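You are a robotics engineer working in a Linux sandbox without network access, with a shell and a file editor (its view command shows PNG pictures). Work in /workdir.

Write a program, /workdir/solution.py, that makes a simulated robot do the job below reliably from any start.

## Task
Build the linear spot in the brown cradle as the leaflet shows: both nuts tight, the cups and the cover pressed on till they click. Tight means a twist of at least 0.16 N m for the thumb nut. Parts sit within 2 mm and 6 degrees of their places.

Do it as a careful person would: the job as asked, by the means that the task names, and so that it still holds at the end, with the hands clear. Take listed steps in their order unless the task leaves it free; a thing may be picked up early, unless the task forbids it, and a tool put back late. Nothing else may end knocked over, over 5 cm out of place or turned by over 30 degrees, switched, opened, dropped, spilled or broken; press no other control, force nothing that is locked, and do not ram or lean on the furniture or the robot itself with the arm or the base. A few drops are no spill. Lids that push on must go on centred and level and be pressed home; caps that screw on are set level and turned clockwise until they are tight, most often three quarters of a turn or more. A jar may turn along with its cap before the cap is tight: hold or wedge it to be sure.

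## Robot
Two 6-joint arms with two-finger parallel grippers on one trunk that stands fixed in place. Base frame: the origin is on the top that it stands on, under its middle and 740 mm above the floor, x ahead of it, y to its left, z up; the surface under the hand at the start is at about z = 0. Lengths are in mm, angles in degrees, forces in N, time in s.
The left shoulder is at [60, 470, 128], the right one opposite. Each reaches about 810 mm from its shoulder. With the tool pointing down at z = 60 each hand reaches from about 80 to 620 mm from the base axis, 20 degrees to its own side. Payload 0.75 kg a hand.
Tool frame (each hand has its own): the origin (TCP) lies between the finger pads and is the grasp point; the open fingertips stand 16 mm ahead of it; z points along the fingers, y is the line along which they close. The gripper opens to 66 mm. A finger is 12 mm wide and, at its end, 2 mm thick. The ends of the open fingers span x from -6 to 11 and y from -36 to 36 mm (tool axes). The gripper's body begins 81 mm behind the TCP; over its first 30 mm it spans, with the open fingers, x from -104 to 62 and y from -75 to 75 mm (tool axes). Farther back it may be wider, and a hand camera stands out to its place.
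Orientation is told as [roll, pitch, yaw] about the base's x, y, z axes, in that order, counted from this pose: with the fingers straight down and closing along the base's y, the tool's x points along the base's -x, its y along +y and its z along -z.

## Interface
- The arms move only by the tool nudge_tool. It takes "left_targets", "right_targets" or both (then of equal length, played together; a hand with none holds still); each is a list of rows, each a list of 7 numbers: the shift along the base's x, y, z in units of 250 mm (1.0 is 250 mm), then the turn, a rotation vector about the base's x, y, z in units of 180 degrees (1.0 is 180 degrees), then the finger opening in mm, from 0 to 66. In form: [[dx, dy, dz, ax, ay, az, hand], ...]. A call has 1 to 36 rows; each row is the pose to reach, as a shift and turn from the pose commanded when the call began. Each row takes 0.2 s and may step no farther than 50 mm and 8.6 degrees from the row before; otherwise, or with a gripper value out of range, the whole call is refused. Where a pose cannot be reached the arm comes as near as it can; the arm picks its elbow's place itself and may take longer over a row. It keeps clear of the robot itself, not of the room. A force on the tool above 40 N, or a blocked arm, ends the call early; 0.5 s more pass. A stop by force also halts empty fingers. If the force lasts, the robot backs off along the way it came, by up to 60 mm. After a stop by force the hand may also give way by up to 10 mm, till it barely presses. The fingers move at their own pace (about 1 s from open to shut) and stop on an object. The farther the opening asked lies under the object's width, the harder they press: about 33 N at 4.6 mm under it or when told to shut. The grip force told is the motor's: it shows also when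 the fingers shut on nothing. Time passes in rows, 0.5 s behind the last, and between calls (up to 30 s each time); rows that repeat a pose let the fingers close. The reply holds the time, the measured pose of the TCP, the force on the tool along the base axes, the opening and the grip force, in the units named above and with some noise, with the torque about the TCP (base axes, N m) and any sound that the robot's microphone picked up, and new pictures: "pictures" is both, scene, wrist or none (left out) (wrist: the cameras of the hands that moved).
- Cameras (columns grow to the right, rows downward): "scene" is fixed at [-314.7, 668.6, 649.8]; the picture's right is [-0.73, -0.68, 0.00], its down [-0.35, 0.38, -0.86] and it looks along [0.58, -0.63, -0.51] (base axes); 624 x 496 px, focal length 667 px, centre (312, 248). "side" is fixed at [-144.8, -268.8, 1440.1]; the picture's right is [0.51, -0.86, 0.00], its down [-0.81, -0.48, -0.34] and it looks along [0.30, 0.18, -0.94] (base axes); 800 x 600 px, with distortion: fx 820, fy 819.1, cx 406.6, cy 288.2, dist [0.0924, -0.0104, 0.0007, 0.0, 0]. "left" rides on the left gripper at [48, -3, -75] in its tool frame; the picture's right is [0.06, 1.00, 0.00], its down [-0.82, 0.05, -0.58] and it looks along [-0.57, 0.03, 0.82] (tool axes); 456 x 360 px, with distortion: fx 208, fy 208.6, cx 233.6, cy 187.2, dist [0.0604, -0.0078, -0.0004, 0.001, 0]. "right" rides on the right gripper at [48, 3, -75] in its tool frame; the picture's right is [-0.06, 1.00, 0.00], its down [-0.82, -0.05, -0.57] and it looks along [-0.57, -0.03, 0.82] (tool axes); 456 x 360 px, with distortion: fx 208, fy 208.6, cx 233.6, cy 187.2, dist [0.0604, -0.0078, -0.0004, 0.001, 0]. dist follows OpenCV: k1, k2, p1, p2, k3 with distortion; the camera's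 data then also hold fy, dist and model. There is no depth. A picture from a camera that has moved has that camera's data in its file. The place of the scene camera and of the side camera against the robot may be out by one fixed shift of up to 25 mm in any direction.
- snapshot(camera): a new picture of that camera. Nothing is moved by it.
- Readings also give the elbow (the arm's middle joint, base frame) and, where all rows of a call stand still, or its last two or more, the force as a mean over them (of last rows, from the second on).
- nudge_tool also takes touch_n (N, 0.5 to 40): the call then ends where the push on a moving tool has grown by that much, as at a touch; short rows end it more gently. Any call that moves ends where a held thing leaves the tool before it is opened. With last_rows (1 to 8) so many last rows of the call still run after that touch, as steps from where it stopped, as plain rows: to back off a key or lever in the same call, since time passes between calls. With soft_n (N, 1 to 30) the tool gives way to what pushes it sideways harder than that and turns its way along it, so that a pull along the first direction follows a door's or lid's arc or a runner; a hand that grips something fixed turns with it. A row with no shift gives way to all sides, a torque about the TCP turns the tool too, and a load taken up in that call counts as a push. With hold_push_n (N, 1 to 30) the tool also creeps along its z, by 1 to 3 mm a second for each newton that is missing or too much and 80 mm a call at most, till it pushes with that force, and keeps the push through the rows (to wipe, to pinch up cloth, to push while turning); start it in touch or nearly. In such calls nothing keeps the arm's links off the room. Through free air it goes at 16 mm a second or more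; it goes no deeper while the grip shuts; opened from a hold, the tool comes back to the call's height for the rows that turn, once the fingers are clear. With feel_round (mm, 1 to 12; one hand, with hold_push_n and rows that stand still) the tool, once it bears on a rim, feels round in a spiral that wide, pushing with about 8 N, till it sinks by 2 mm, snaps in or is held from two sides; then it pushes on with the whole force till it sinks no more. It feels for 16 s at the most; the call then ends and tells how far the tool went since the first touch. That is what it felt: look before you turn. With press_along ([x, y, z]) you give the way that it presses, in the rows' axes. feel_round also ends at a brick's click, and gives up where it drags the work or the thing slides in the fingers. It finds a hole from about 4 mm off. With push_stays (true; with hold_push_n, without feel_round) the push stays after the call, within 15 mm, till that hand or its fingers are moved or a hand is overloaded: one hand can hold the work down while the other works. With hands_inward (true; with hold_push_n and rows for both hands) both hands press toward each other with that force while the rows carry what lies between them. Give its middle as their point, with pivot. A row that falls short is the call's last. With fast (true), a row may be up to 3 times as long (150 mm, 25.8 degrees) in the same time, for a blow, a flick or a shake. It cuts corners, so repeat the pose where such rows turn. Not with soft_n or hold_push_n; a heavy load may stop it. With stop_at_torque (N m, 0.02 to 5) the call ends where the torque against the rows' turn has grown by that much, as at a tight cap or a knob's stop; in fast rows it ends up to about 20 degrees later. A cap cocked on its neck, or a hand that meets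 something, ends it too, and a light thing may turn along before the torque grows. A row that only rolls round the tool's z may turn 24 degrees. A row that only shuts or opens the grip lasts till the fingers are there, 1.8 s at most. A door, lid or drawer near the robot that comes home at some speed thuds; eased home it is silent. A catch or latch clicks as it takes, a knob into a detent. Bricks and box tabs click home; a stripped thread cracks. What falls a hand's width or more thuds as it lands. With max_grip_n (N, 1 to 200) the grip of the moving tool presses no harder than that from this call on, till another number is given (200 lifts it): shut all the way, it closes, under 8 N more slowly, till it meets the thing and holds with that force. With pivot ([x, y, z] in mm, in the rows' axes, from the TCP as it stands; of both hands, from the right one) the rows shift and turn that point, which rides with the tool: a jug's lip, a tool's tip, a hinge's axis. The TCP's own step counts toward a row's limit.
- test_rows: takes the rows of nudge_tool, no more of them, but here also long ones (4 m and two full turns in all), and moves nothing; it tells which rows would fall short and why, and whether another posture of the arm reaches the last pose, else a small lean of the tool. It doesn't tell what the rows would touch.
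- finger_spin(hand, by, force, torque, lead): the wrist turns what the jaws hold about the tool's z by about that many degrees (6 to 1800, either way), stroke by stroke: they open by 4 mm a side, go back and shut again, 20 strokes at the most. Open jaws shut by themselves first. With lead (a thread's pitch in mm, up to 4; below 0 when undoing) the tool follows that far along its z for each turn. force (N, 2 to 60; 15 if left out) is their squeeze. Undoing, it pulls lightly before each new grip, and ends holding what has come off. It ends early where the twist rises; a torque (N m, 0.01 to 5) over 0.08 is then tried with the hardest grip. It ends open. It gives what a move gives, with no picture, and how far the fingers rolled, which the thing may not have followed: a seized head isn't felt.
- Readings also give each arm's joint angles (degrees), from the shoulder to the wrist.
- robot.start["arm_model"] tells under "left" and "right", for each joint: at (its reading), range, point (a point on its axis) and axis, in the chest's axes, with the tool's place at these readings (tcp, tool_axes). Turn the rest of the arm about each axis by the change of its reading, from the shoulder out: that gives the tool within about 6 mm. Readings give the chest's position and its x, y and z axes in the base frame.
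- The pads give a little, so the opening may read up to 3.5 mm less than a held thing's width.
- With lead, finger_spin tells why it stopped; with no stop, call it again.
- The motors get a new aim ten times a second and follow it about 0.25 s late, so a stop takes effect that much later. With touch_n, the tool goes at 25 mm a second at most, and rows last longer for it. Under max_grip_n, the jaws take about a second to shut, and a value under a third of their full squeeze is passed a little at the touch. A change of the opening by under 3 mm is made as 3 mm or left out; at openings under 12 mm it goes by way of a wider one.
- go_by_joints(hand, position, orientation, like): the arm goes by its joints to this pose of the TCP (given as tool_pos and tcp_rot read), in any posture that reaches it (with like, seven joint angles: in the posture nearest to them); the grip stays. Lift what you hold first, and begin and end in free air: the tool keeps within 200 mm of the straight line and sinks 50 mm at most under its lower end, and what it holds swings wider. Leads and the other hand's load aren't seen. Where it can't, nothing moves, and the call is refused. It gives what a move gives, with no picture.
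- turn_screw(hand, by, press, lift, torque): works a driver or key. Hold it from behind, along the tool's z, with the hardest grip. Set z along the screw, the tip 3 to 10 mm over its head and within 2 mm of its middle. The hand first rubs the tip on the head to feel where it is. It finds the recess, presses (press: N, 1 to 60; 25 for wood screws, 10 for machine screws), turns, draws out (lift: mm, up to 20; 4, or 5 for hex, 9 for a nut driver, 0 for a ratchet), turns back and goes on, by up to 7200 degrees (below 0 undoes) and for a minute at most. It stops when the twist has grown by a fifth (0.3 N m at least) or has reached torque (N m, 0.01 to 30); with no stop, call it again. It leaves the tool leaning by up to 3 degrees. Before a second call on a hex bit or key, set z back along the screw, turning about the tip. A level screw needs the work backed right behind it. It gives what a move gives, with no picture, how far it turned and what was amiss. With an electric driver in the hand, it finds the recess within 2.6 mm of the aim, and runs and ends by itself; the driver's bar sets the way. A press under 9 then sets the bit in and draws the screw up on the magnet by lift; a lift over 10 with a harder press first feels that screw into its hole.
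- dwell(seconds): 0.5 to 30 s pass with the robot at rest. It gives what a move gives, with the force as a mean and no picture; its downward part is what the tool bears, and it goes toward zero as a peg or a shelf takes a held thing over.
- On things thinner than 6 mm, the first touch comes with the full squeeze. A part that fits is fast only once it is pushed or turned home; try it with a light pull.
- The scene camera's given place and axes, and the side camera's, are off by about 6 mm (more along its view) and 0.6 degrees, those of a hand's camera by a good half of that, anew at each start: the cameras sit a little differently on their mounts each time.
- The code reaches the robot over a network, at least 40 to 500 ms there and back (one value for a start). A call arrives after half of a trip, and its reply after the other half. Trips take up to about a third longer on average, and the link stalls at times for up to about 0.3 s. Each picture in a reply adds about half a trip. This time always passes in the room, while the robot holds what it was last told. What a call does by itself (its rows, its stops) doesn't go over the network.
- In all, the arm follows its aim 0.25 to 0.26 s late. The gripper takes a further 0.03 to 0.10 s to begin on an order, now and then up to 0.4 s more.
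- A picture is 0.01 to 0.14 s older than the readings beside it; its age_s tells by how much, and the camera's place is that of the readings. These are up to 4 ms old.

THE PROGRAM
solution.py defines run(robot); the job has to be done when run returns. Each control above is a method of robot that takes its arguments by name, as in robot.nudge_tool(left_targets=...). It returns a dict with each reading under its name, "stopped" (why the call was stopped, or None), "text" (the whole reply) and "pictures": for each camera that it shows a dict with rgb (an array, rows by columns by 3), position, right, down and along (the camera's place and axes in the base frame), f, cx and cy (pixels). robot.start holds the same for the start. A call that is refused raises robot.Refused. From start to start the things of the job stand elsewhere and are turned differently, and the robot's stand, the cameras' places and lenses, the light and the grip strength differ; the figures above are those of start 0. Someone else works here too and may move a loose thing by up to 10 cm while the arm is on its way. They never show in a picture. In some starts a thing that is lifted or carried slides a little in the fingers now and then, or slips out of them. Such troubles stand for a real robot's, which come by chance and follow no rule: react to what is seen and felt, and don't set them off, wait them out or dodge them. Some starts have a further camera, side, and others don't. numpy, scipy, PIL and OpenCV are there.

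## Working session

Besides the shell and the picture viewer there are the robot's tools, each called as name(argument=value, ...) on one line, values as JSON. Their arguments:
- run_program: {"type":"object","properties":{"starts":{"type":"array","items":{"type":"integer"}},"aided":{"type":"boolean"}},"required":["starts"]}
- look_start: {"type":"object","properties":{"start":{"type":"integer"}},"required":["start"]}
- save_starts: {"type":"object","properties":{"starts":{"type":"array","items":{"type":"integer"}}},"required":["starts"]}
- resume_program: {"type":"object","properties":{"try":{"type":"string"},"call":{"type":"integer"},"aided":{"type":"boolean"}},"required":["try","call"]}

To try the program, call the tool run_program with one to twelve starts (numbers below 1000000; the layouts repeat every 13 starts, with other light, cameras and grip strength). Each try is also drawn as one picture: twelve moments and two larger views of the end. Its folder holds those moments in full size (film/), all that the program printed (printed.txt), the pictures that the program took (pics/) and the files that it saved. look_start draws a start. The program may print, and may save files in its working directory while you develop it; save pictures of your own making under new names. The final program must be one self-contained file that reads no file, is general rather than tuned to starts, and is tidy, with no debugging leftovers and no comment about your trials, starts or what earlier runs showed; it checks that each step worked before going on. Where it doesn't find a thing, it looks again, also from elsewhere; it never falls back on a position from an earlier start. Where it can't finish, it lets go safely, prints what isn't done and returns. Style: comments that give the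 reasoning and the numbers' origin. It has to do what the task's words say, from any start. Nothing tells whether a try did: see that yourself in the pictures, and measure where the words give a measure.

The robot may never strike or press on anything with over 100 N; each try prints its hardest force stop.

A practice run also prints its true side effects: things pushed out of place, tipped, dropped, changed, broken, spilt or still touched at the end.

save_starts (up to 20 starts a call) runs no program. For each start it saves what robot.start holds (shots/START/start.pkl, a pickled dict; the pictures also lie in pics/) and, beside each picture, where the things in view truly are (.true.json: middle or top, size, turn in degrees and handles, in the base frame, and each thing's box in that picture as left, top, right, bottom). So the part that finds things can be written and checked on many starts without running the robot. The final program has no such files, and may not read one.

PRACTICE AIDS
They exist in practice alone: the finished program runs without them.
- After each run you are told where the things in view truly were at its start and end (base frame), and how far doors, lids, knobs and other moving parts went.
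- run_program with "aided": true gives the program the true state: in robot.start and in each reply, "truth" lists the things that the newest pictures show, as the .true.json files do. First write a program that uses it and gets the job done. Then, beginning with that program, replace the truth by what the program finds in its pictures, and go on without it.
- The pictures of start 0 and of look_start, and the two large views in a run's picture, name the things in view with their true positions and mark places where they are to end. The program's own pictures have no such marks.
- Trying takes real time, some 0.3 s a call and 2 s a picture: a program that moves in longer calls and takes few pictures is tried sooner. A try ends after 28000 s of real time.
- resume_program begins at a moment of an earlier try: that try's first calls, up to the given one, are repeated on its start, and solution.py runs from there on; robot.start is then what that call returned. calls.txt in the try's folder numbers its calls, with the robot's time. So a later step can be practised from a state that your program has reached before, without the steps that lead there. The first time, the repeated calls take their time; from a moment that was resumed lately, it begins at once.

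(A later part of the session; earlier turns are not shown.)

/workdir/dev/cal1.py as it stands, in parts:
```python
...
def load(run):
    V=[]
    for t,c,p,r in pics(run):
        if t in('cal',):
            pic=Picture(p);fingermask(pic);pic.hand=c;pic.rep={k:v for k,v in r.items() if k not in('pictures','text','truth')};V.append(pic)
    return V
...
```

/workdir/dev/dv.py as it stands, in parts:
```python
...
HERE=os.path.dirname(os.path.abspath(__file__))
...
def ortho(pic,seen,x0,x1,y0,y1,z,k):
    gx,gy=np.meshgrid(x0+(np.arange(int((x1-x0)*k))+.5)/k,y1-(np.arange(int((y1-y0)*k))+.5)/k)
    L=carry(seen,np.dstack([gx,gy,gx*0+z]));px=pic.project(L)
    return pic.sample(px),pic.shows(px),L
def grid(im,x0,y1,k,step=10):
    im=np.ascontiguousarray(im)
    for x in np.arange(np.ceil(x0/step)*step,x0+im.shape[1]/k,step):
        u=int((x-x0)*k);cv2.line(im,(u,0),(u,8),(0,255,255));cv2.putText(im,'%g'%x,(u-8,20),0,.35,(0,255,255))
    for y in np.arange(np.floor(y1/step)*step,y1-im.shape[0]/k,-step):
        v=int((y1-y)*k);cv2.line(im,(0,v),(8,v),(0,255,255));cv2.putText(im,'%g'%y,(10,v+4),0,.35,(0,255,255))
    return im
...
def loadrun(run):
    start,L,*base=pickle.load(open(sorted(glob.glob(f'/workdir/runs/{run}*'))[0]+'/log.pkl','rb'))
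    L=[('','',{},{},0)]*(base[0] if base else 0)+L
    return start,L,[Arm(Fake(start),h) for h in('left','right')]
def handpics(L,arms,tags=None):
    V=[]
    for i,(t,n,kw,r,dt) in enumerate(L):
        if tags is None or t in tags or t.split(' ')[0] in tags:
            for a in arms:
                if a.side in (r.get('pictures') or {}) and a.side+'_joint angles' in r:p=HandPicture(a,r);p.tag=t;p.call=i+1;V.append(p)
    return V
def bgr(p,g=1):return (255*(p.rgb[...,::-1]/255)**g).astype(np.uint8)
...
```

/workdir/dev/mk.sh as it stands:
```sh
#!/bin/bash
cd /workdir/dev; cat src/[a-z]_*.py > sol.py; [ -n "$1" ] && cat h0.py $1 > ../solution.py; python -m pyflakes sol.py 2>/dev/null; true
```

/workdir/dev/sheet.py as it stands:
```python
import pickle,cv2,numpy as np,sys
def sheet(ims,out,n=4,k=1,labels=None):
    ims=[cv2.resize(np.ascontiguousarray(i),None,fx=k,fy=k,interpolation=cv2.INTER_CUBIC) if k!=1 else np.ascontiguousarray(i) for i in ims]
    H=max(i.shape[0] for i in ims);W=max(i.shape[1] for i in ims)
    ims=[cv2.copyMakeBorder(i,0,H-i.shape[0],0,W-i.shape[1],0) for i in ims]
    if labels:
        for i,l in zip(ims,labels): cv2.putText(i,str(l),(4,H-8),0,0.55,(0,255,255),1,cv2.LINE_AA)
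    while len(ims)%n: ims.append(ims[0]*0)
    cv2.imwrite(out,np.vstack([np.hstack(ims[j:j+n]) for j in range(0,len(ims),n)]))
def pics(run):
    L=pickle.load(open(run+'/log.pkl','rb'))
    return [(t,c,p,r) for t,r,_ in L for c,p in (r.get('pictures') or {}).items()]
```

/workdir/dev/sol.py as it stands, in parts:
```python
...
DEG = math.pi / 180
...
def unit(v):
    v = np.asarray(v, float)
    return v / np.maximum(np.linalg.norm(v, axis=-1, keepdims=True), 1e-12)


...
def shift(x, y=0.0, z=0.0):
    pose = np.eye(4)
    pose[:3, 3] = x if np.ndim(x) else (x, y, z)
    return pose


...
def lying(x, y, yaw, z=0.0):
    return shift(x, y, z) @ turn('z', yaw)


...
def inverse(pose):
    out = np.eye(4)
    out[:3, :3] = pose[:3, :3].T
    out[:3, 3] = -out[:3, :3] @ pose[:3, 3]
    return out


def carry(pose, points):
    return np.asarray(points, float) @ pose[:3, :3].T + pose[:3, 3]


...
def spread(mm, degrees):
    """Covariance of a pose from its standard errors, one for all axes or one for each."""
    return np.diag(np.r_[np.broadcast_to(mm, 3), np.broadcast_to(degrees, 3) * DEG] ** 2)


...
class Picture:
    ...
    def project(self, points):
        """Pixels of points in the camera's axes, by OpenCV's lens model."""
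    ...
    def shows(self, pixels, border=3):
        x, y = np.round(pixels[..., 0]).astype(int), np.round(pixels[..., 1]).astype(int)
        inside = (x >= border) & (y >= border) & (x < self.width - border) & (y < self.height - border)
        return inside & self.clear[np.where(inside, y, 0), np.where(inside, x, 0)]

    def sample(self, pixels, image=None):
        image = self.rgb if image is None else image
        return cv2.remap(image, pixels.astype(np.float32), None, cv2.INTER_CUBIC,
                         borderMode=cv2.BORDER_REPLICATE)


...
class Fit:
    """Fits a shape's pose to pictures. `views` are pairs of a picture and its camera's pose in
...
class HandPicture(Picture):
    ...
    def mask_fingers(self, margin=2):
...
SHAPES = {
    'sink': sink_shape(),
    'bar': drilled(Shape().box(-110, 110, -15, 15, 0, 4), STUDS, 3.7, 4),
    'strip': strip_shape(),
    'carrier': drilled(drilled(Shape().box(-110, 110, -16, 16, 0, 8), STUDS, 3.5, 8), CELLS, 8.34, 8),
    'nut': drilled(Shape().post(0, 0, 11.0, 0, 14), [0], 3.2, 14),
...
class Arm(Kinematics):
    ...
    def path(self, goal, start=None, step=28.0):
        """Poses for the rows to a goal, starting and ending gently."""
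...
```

View /workdir/dev/v/a.png

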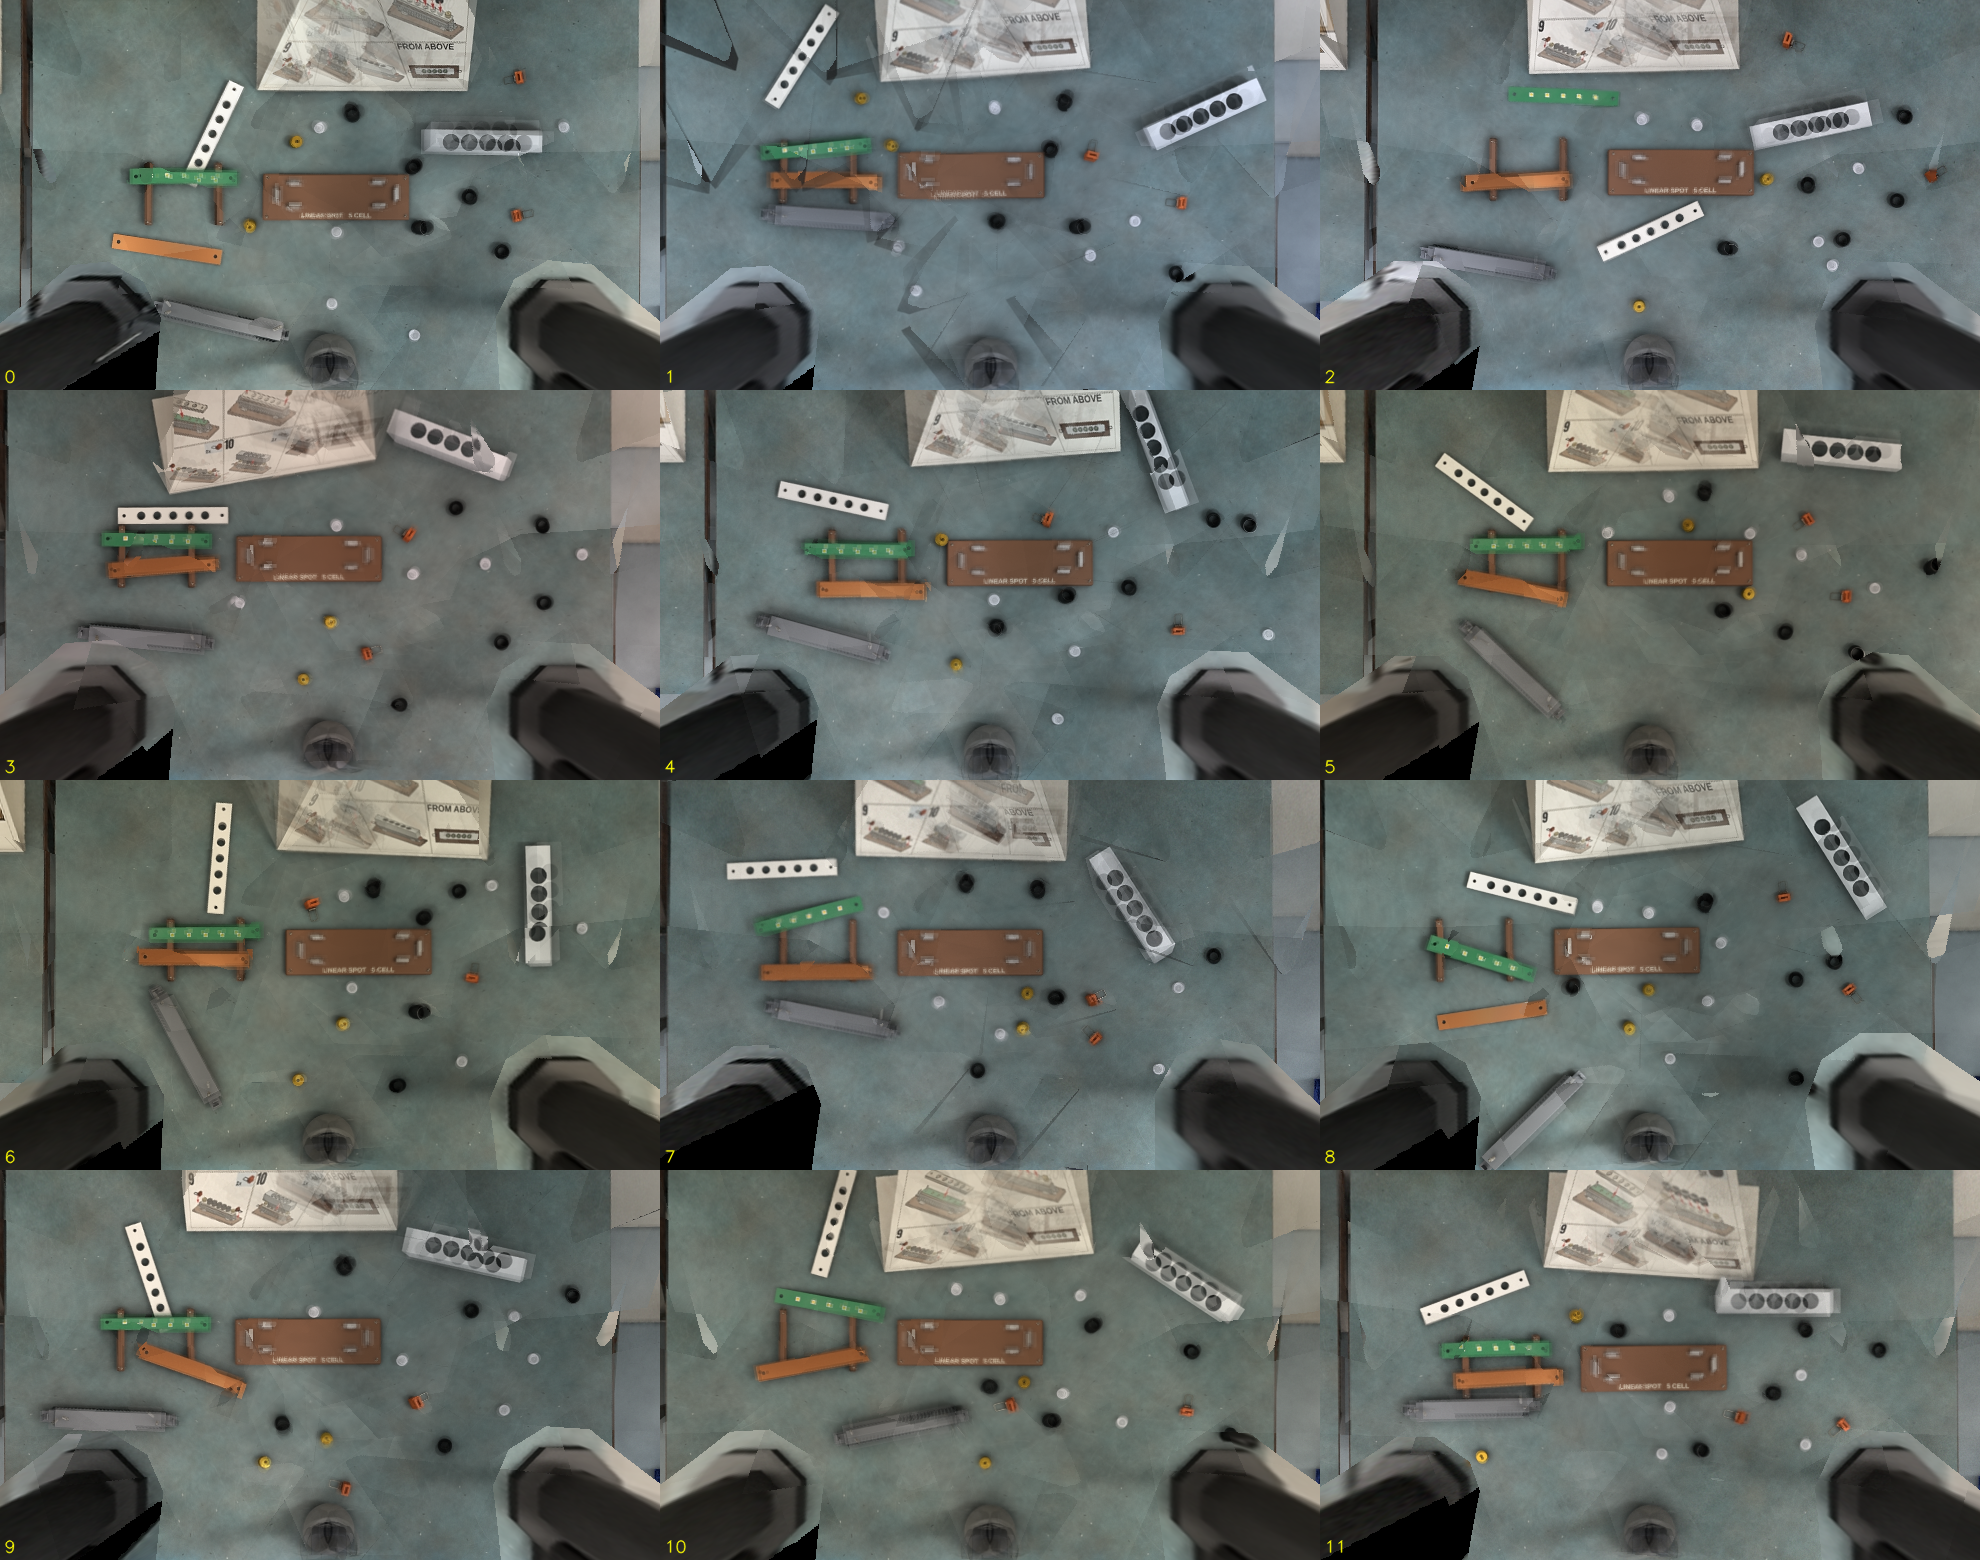

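```bash
cd /workdir/dev; cp t.py t_top.py; cat >> dv.py <<'E'
import json
NAMES={'heat sink':'sink','copper bar':'bar','led strip':'strip','lens carrier':'carrier','spring clip':'clip','cell lens':'lens','thumb nut':'nut','glare cup':'cup'}
def topose(t):
    k=NAMES.get(t['name'],'cover');P=lying(*t['centre'][:2],t['yaw']*DEG,t['foot_top_z'][0]);return k,P
def truth(s):
    T={}
    for f in glob.glob(f'/workdir/shots/{s%13}/pics/*.true.json'):
        for t in json.load(open(f))['things']:T[(t['name'],*t['centre'])]=t
    return list(T.values())
def survey(s,cals=None):
    start,L,arms=loadrun(f'010_start{s}');E,C=(cals or pickle.load(open(HERE+'/cal12.pkl','rb')))[s]
    for a,e in zip(arms,E):a.errors=e.copy()
    V=handpics(L,arms)
    for p in V:p.mask_fingers(4)
    return arms,C,V
E
cat > t.py <<'E'
from dv import *
print(set(t['name'] for t in truth(0)),[len(truth(s)) for s in range(13)])
SP={'sink':[(x,y,30) for x in(-70,-30,30,70) for y in(-9,9)],'bar':[(x,y,4) for x in(-70,-30,30,70) for y in(-7,7)],'strip':[(x,y,1.6) for x in(-80,-48,48,80) for y in(-9,9)],
'carrier':[(x,y,8) for x in(-84,-48,48,84) for y in(-9,9)],'cover':[(x,y,38) for x in(-100,-90,90,100) for y in(-9,9)],'nut':[(7,0,14),(-7,0,14),(0,7,14),(0,-7,14)],'lens':[(5,0,15),(-5,0,15),(0,5,15),(0,-5,15),(0,0,15)],'cup':[(5,0,12),(-5,0,12),(0,5,12),(0,-5,12)],'clip':[(4.2,0,16),(-4.2,0,16),(0,8.8,16),(0,-8.8,16)]}
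D={}
for s in (0,2,3,4,5,6,9,10,11):
    arms,C,V=survey(s);tab={a:np.median([np.median(p.rgb[p.clear],0) for p in V if p.arm is a],0) for a in arms}
    items=[('cradle',C,[(x,y,10) for x in(-60,0,60) for y in(-10,10)])]
    for t in truth(s):
        k,P=topose(t)
        if k=='clip':P=P@shift(-13.5)
        f=Fit([(p,p.pose) for p in V],SHAPES[k],P,spread(3,(.5,.5,2)))
        if f.score>.7:items.append((k,f.pose,SP[k]))
        else:print(s,k,round(f.score,2),t['centre'],t['yaw'],t['tilt'])
    items.append(('table',np.eye(4),[(x,y,0) for x in range(150,600,37) for y in range(-500,500,77)]))
    for k,P,pts in items:
        for p in V:
            L=carry(inverse(p.pose)@P,pts);px=p.project(L);ok=p.shows(px)&(np.linalg.norm(L,axis=1)<450)
            c=np.log((p.sample(px[None])[0][ok].clip(0)+5)/(tab[p.arm]+5));D.setdefault(k,[]).extend(np.c_[c[:,1],c[:,0]-c[:,1],c[:,1]-c[:,2]])
for k,v in D.items():print(k,len(v),*[np.percentile(np.array(v)[:,i],[5,25,50,75,95]) for i in range(3)])
E
OMP_NUM_THREADS=1 python t.py
```

```text
{'copper bar', 'spring clip', 'led strip', 'lens carrier', 'heat sink', 'thumb nut', 'cell lens', 'glare cup'} [16, 16, 16, 16, 16, 16, 16, 16, 16, 16, 16, 16, 16]
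0 lens 0.67 [467.0, -465.0, 8.0] 14.0 0
3 sink 0.61 [218.0, 367.0, 27.0] -95.0 0
3 clip 0.57 [429.0, -149.0, 8.0] 57.0 0
3 clip 0.69 [189.0, -88.0, 8.0] -75.0 0
3 nut 0.23 [250.0, -2.0, 7.0] -138.0 0
6 lens 0.64 [420.0, -508.0, 8.0] 16.0 0
10 strip 0.48 [451.0, 322.0, 11.0] -100.0 5
10 clip 0.65 [252.0, -395.0, 8.0] -10.0 0
10 cup 0.2 [302.0, 52.0, 10.0] -47.0 0
cradle 1233 [-0.49 -0.4  -0.35 -0.29 -0.18] [0.33 0.37 0.4  0.42 0.44] [0.15 0.2  0.24 0.26 0.29]
sink 254 [-0.27 -0.11  0.05  0.21  0.41] [0.03 0.05 0.06 0.07 0.1 ] [-0.07 -0.06 -0.05 -0.04 -0.01]
bar 371 [-0.36 -0.27 -0.09  0.25  0.52] [0.3  0.43 0.52 0.55 0.59] [0.21 0.33 0.45 0.49 0.52]
strip 350 [-0.06  0.03  0.07  0.13  0.19] [-0.61 -0.55 -0.51 -0.44 -0.33] [0.22 0.29 0.32 0.34 0.36]
carrier 426 [0.2  0.56 0.62 0.65 0.7 ] [0.05 0.07 0.09 0.11 0.12] [-0.    0.01  0.02  0.03  0.09]
clip 413 [-0.21 -0.11 -0.02  0.05  0.18] [0.42 0.55 0.64 0.7  0.78] [0.16 0.26 0.38 0.48 0.59]
lens 1806 [0.29 0.38 0.45 0.51 0.59] [0.03 0.05 0.06 0.07 0.09] [-0.06 -0.05 -0.05 -0.04 -0.03]
nut 838 [-0.18 -0.03  0.11  0.4   0.66] [0.11 0.27 0.31 0.34 0.37] [0.4  0.72 0.96 1.06 1.15]
cup 1306 [-2.81 -1.9  -1.32 -1.07 -0.71] [-0.1  -0.01  0.05  0.09  0.14] [-0.08 -0.03 -0.    0.03  0.1 ]
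table 12489 [-0.55 -0.2  -0.04  0.07  0.48] [-0.08 -0.05 -0.02  0.07  0.41] [-0.03 -0.01 -0.    0.02  0.26]
cover 16 [0.39 0.52 0.61 0.66 0.73] [0.07 0.07 0.08 0.08 0.09] [-0.04 -0.04 -0.03 -0.03 -0.02]
```

```bash
cd /workdir/dev; cat > t.py <<'E'
from dv import *
for s in range(13):print(s,[(topose(t)[0],t['tilt'],t['foot_top_z']) for t in truth(s) if t['name'] in('copper bar','led strip','lens carrier') and (t['tilt'] or t['foot_top_z'][0] not in(0,14))])
ims=[]
for s in (0,5,9):
    arms,C,V=survey(s)
    for t in truth(s):
        k,P=topose(t)
        if k!='clip':continue
        P=Fit([(p,p.pose) for p in V],SHAPES[k],P@shift(-13.5),spread(3,(.5,.5,2))).pose
        W=sorted([p for p in V if p.shows(p.project(carry(inverse(p.pose)@P,[(0,0,8),(33,0,8)]))).all()],key=lambda p:np.linalg.norm(p.pose[:3,3]-P[:3,3]))
        for p in W[:2]:
            c=p.project(carry(inverse(p.pose)@P,(13,0,8))).astype(int);ims.append(cv2.resize(cv2.getRectSubPix(bgr(p,.8),(60,60),tuple(map(float,c))),None,fx=4,fy=4,interpolation=cv2.INTER_CUBIC))
sheet(ims,'v/a.png',6,1)
E
OMP_NUM_THREADS=1 python t.py; ls v | tr '\n' ' '; python - <<'E'
import sys;sys.path.insert(0,'/workdir/dev')
from sheet import pics
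print([(i,t,c) for i,(t,c,d,r) in enumerate(pics('003_start0')) if 'clip' in t or 'cover' in t])
E
```

```text
0 []
1 []
2 []
3 []
4 []
5 []
6 []
7 [('strip', 5, [0.0, 22.0])]
8 []
9 []
10 [('strip', 5, [0.0, 22.0])]
11 []
12 []
a.png b.png scene_0.png scene_1.png scene_2.png scene_3.png side_0.png side_1.png side_2.png side_3.png Traceback (most recent call last):
  File "<stdin>", line 3, in <module>
  File "/workdir/dev/sheet.py", line 11, in pics
    L=pickle.load(open(run+'/log.pkl','rb'))
                  ~~~~^^^^^^^^^^^^^^^^^^^^^
FileNotFoundError: [Errno 2] No such file or directory: '003_start0/log.pkl'
```

View /workdir/dev/v/a.png

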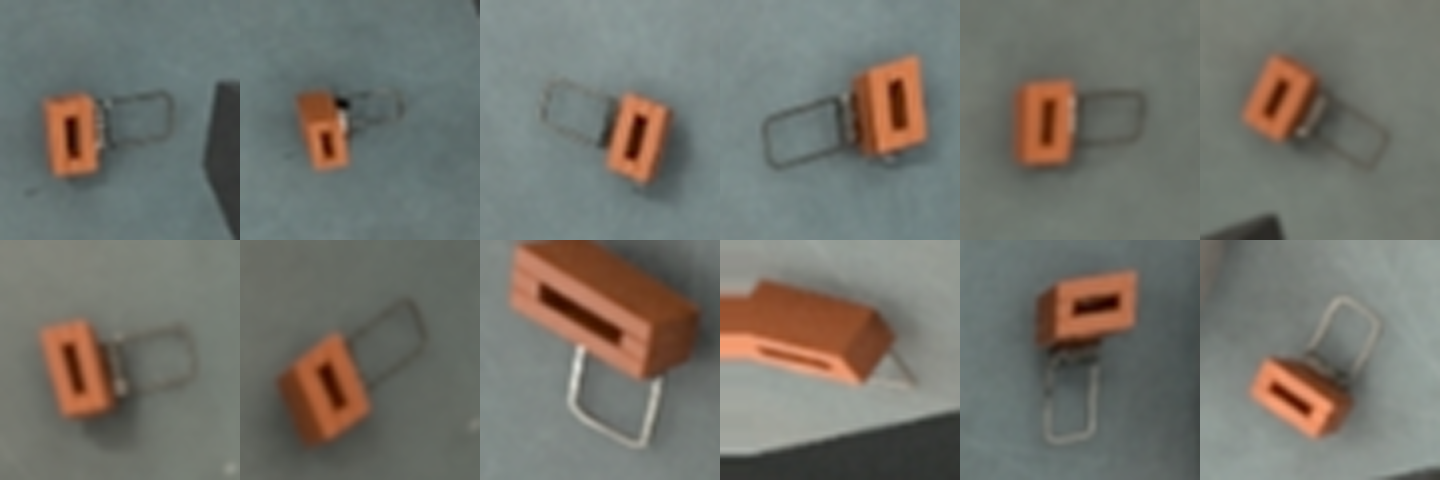

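```bash
cd /workdir/dev; cat > t.py <<'E'
from dv import *
from scipy.optimize import minimize
obs=[];rails=[]
for s in (0,2,4,5,6,9,11):
    arms,C,V=survey(s)
    for t in truth(s):
        k,P=topose(t)
        if k!='clip':continue
        f=Fit([(p,p.pose) for p in V],SHAPES[k],P@shift(-13.5),spread(3,(.5,.5,2)));P=f.pose
        W=sorted([p for p in V if p.shows(p.project(carry(inverse(p.pose)@P,[(0,0,8),(33,0,8)]))).all()],key=lambda p:np.linalg.norm(p.pose[:3,3]-P[:3,3]))
        for p in W[:3]:obs.append((p,inverse(p.pose)@Fit([(p,p.pose)],SHAPES[k],P,spread(.5,.3),(1.5,)).pose))
def ridge(w,z0,z1,xe):
    t=np.linspace(0,1,8);pts=np.r_[np.c_[16+t*(xe-19),w+0*t,z0+(z1-z0)*t],np.c_[16+t*(xe-19),-w+0*t,z0+(z1-z0)*t],np.c_[xe+0*t,(t*2-1)*(w-2),z1+0*t]]
    n=np.r_[[(0,2,0)]*16,[(2,0,0)]*8];r=[]
    for p,seen in obs:
        c=p.sample(p.project(carry(seen,np.array([pts,pts+n,pts-n])))).mean(2);r.append(np.abs(c[0]-(c[1]+c[2])/2).mean())
    return np.mean(r)
b=max((ridge(w,z,z,xe),w,z,z,xe) for w in(6,7,8) for z in(2,5,8,11,14) for xe in(31,33,35));print(b)
print(minimize(lambda x:-ridge(*x),b[1:],method='Nelder-Mead',options=dict(xatol=.05,fatol=.01)).x)
ims=[]
for s in (0,2,3,9):
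    arms,C,V=survey(s);acc=0;W=1e-9
    for p in V:
        sn=inverse(p.pose)@C;im,ok,L=ortho(p,sn,130,420,-90,90,14,2);w=ok*(abs(unit(L)@sn[:3,2])/np.linalg.norm(L,axis=2)*100)**6
        acc=acc+im*w[...,None];W=W+w
    ims.append(grid((acc/W[...,None]).clip(0,255).astype(np.uint8)[...,::-1],130,90,2,20))
sheet(ims,'v/a.png',2,1)
E
OMP_NUM_THREADS=1 python t.py
```

```text
(np.float32(11.433076), 7, 2, 2, 33)
[ 6.97  2.23  1.35 32.53]
```

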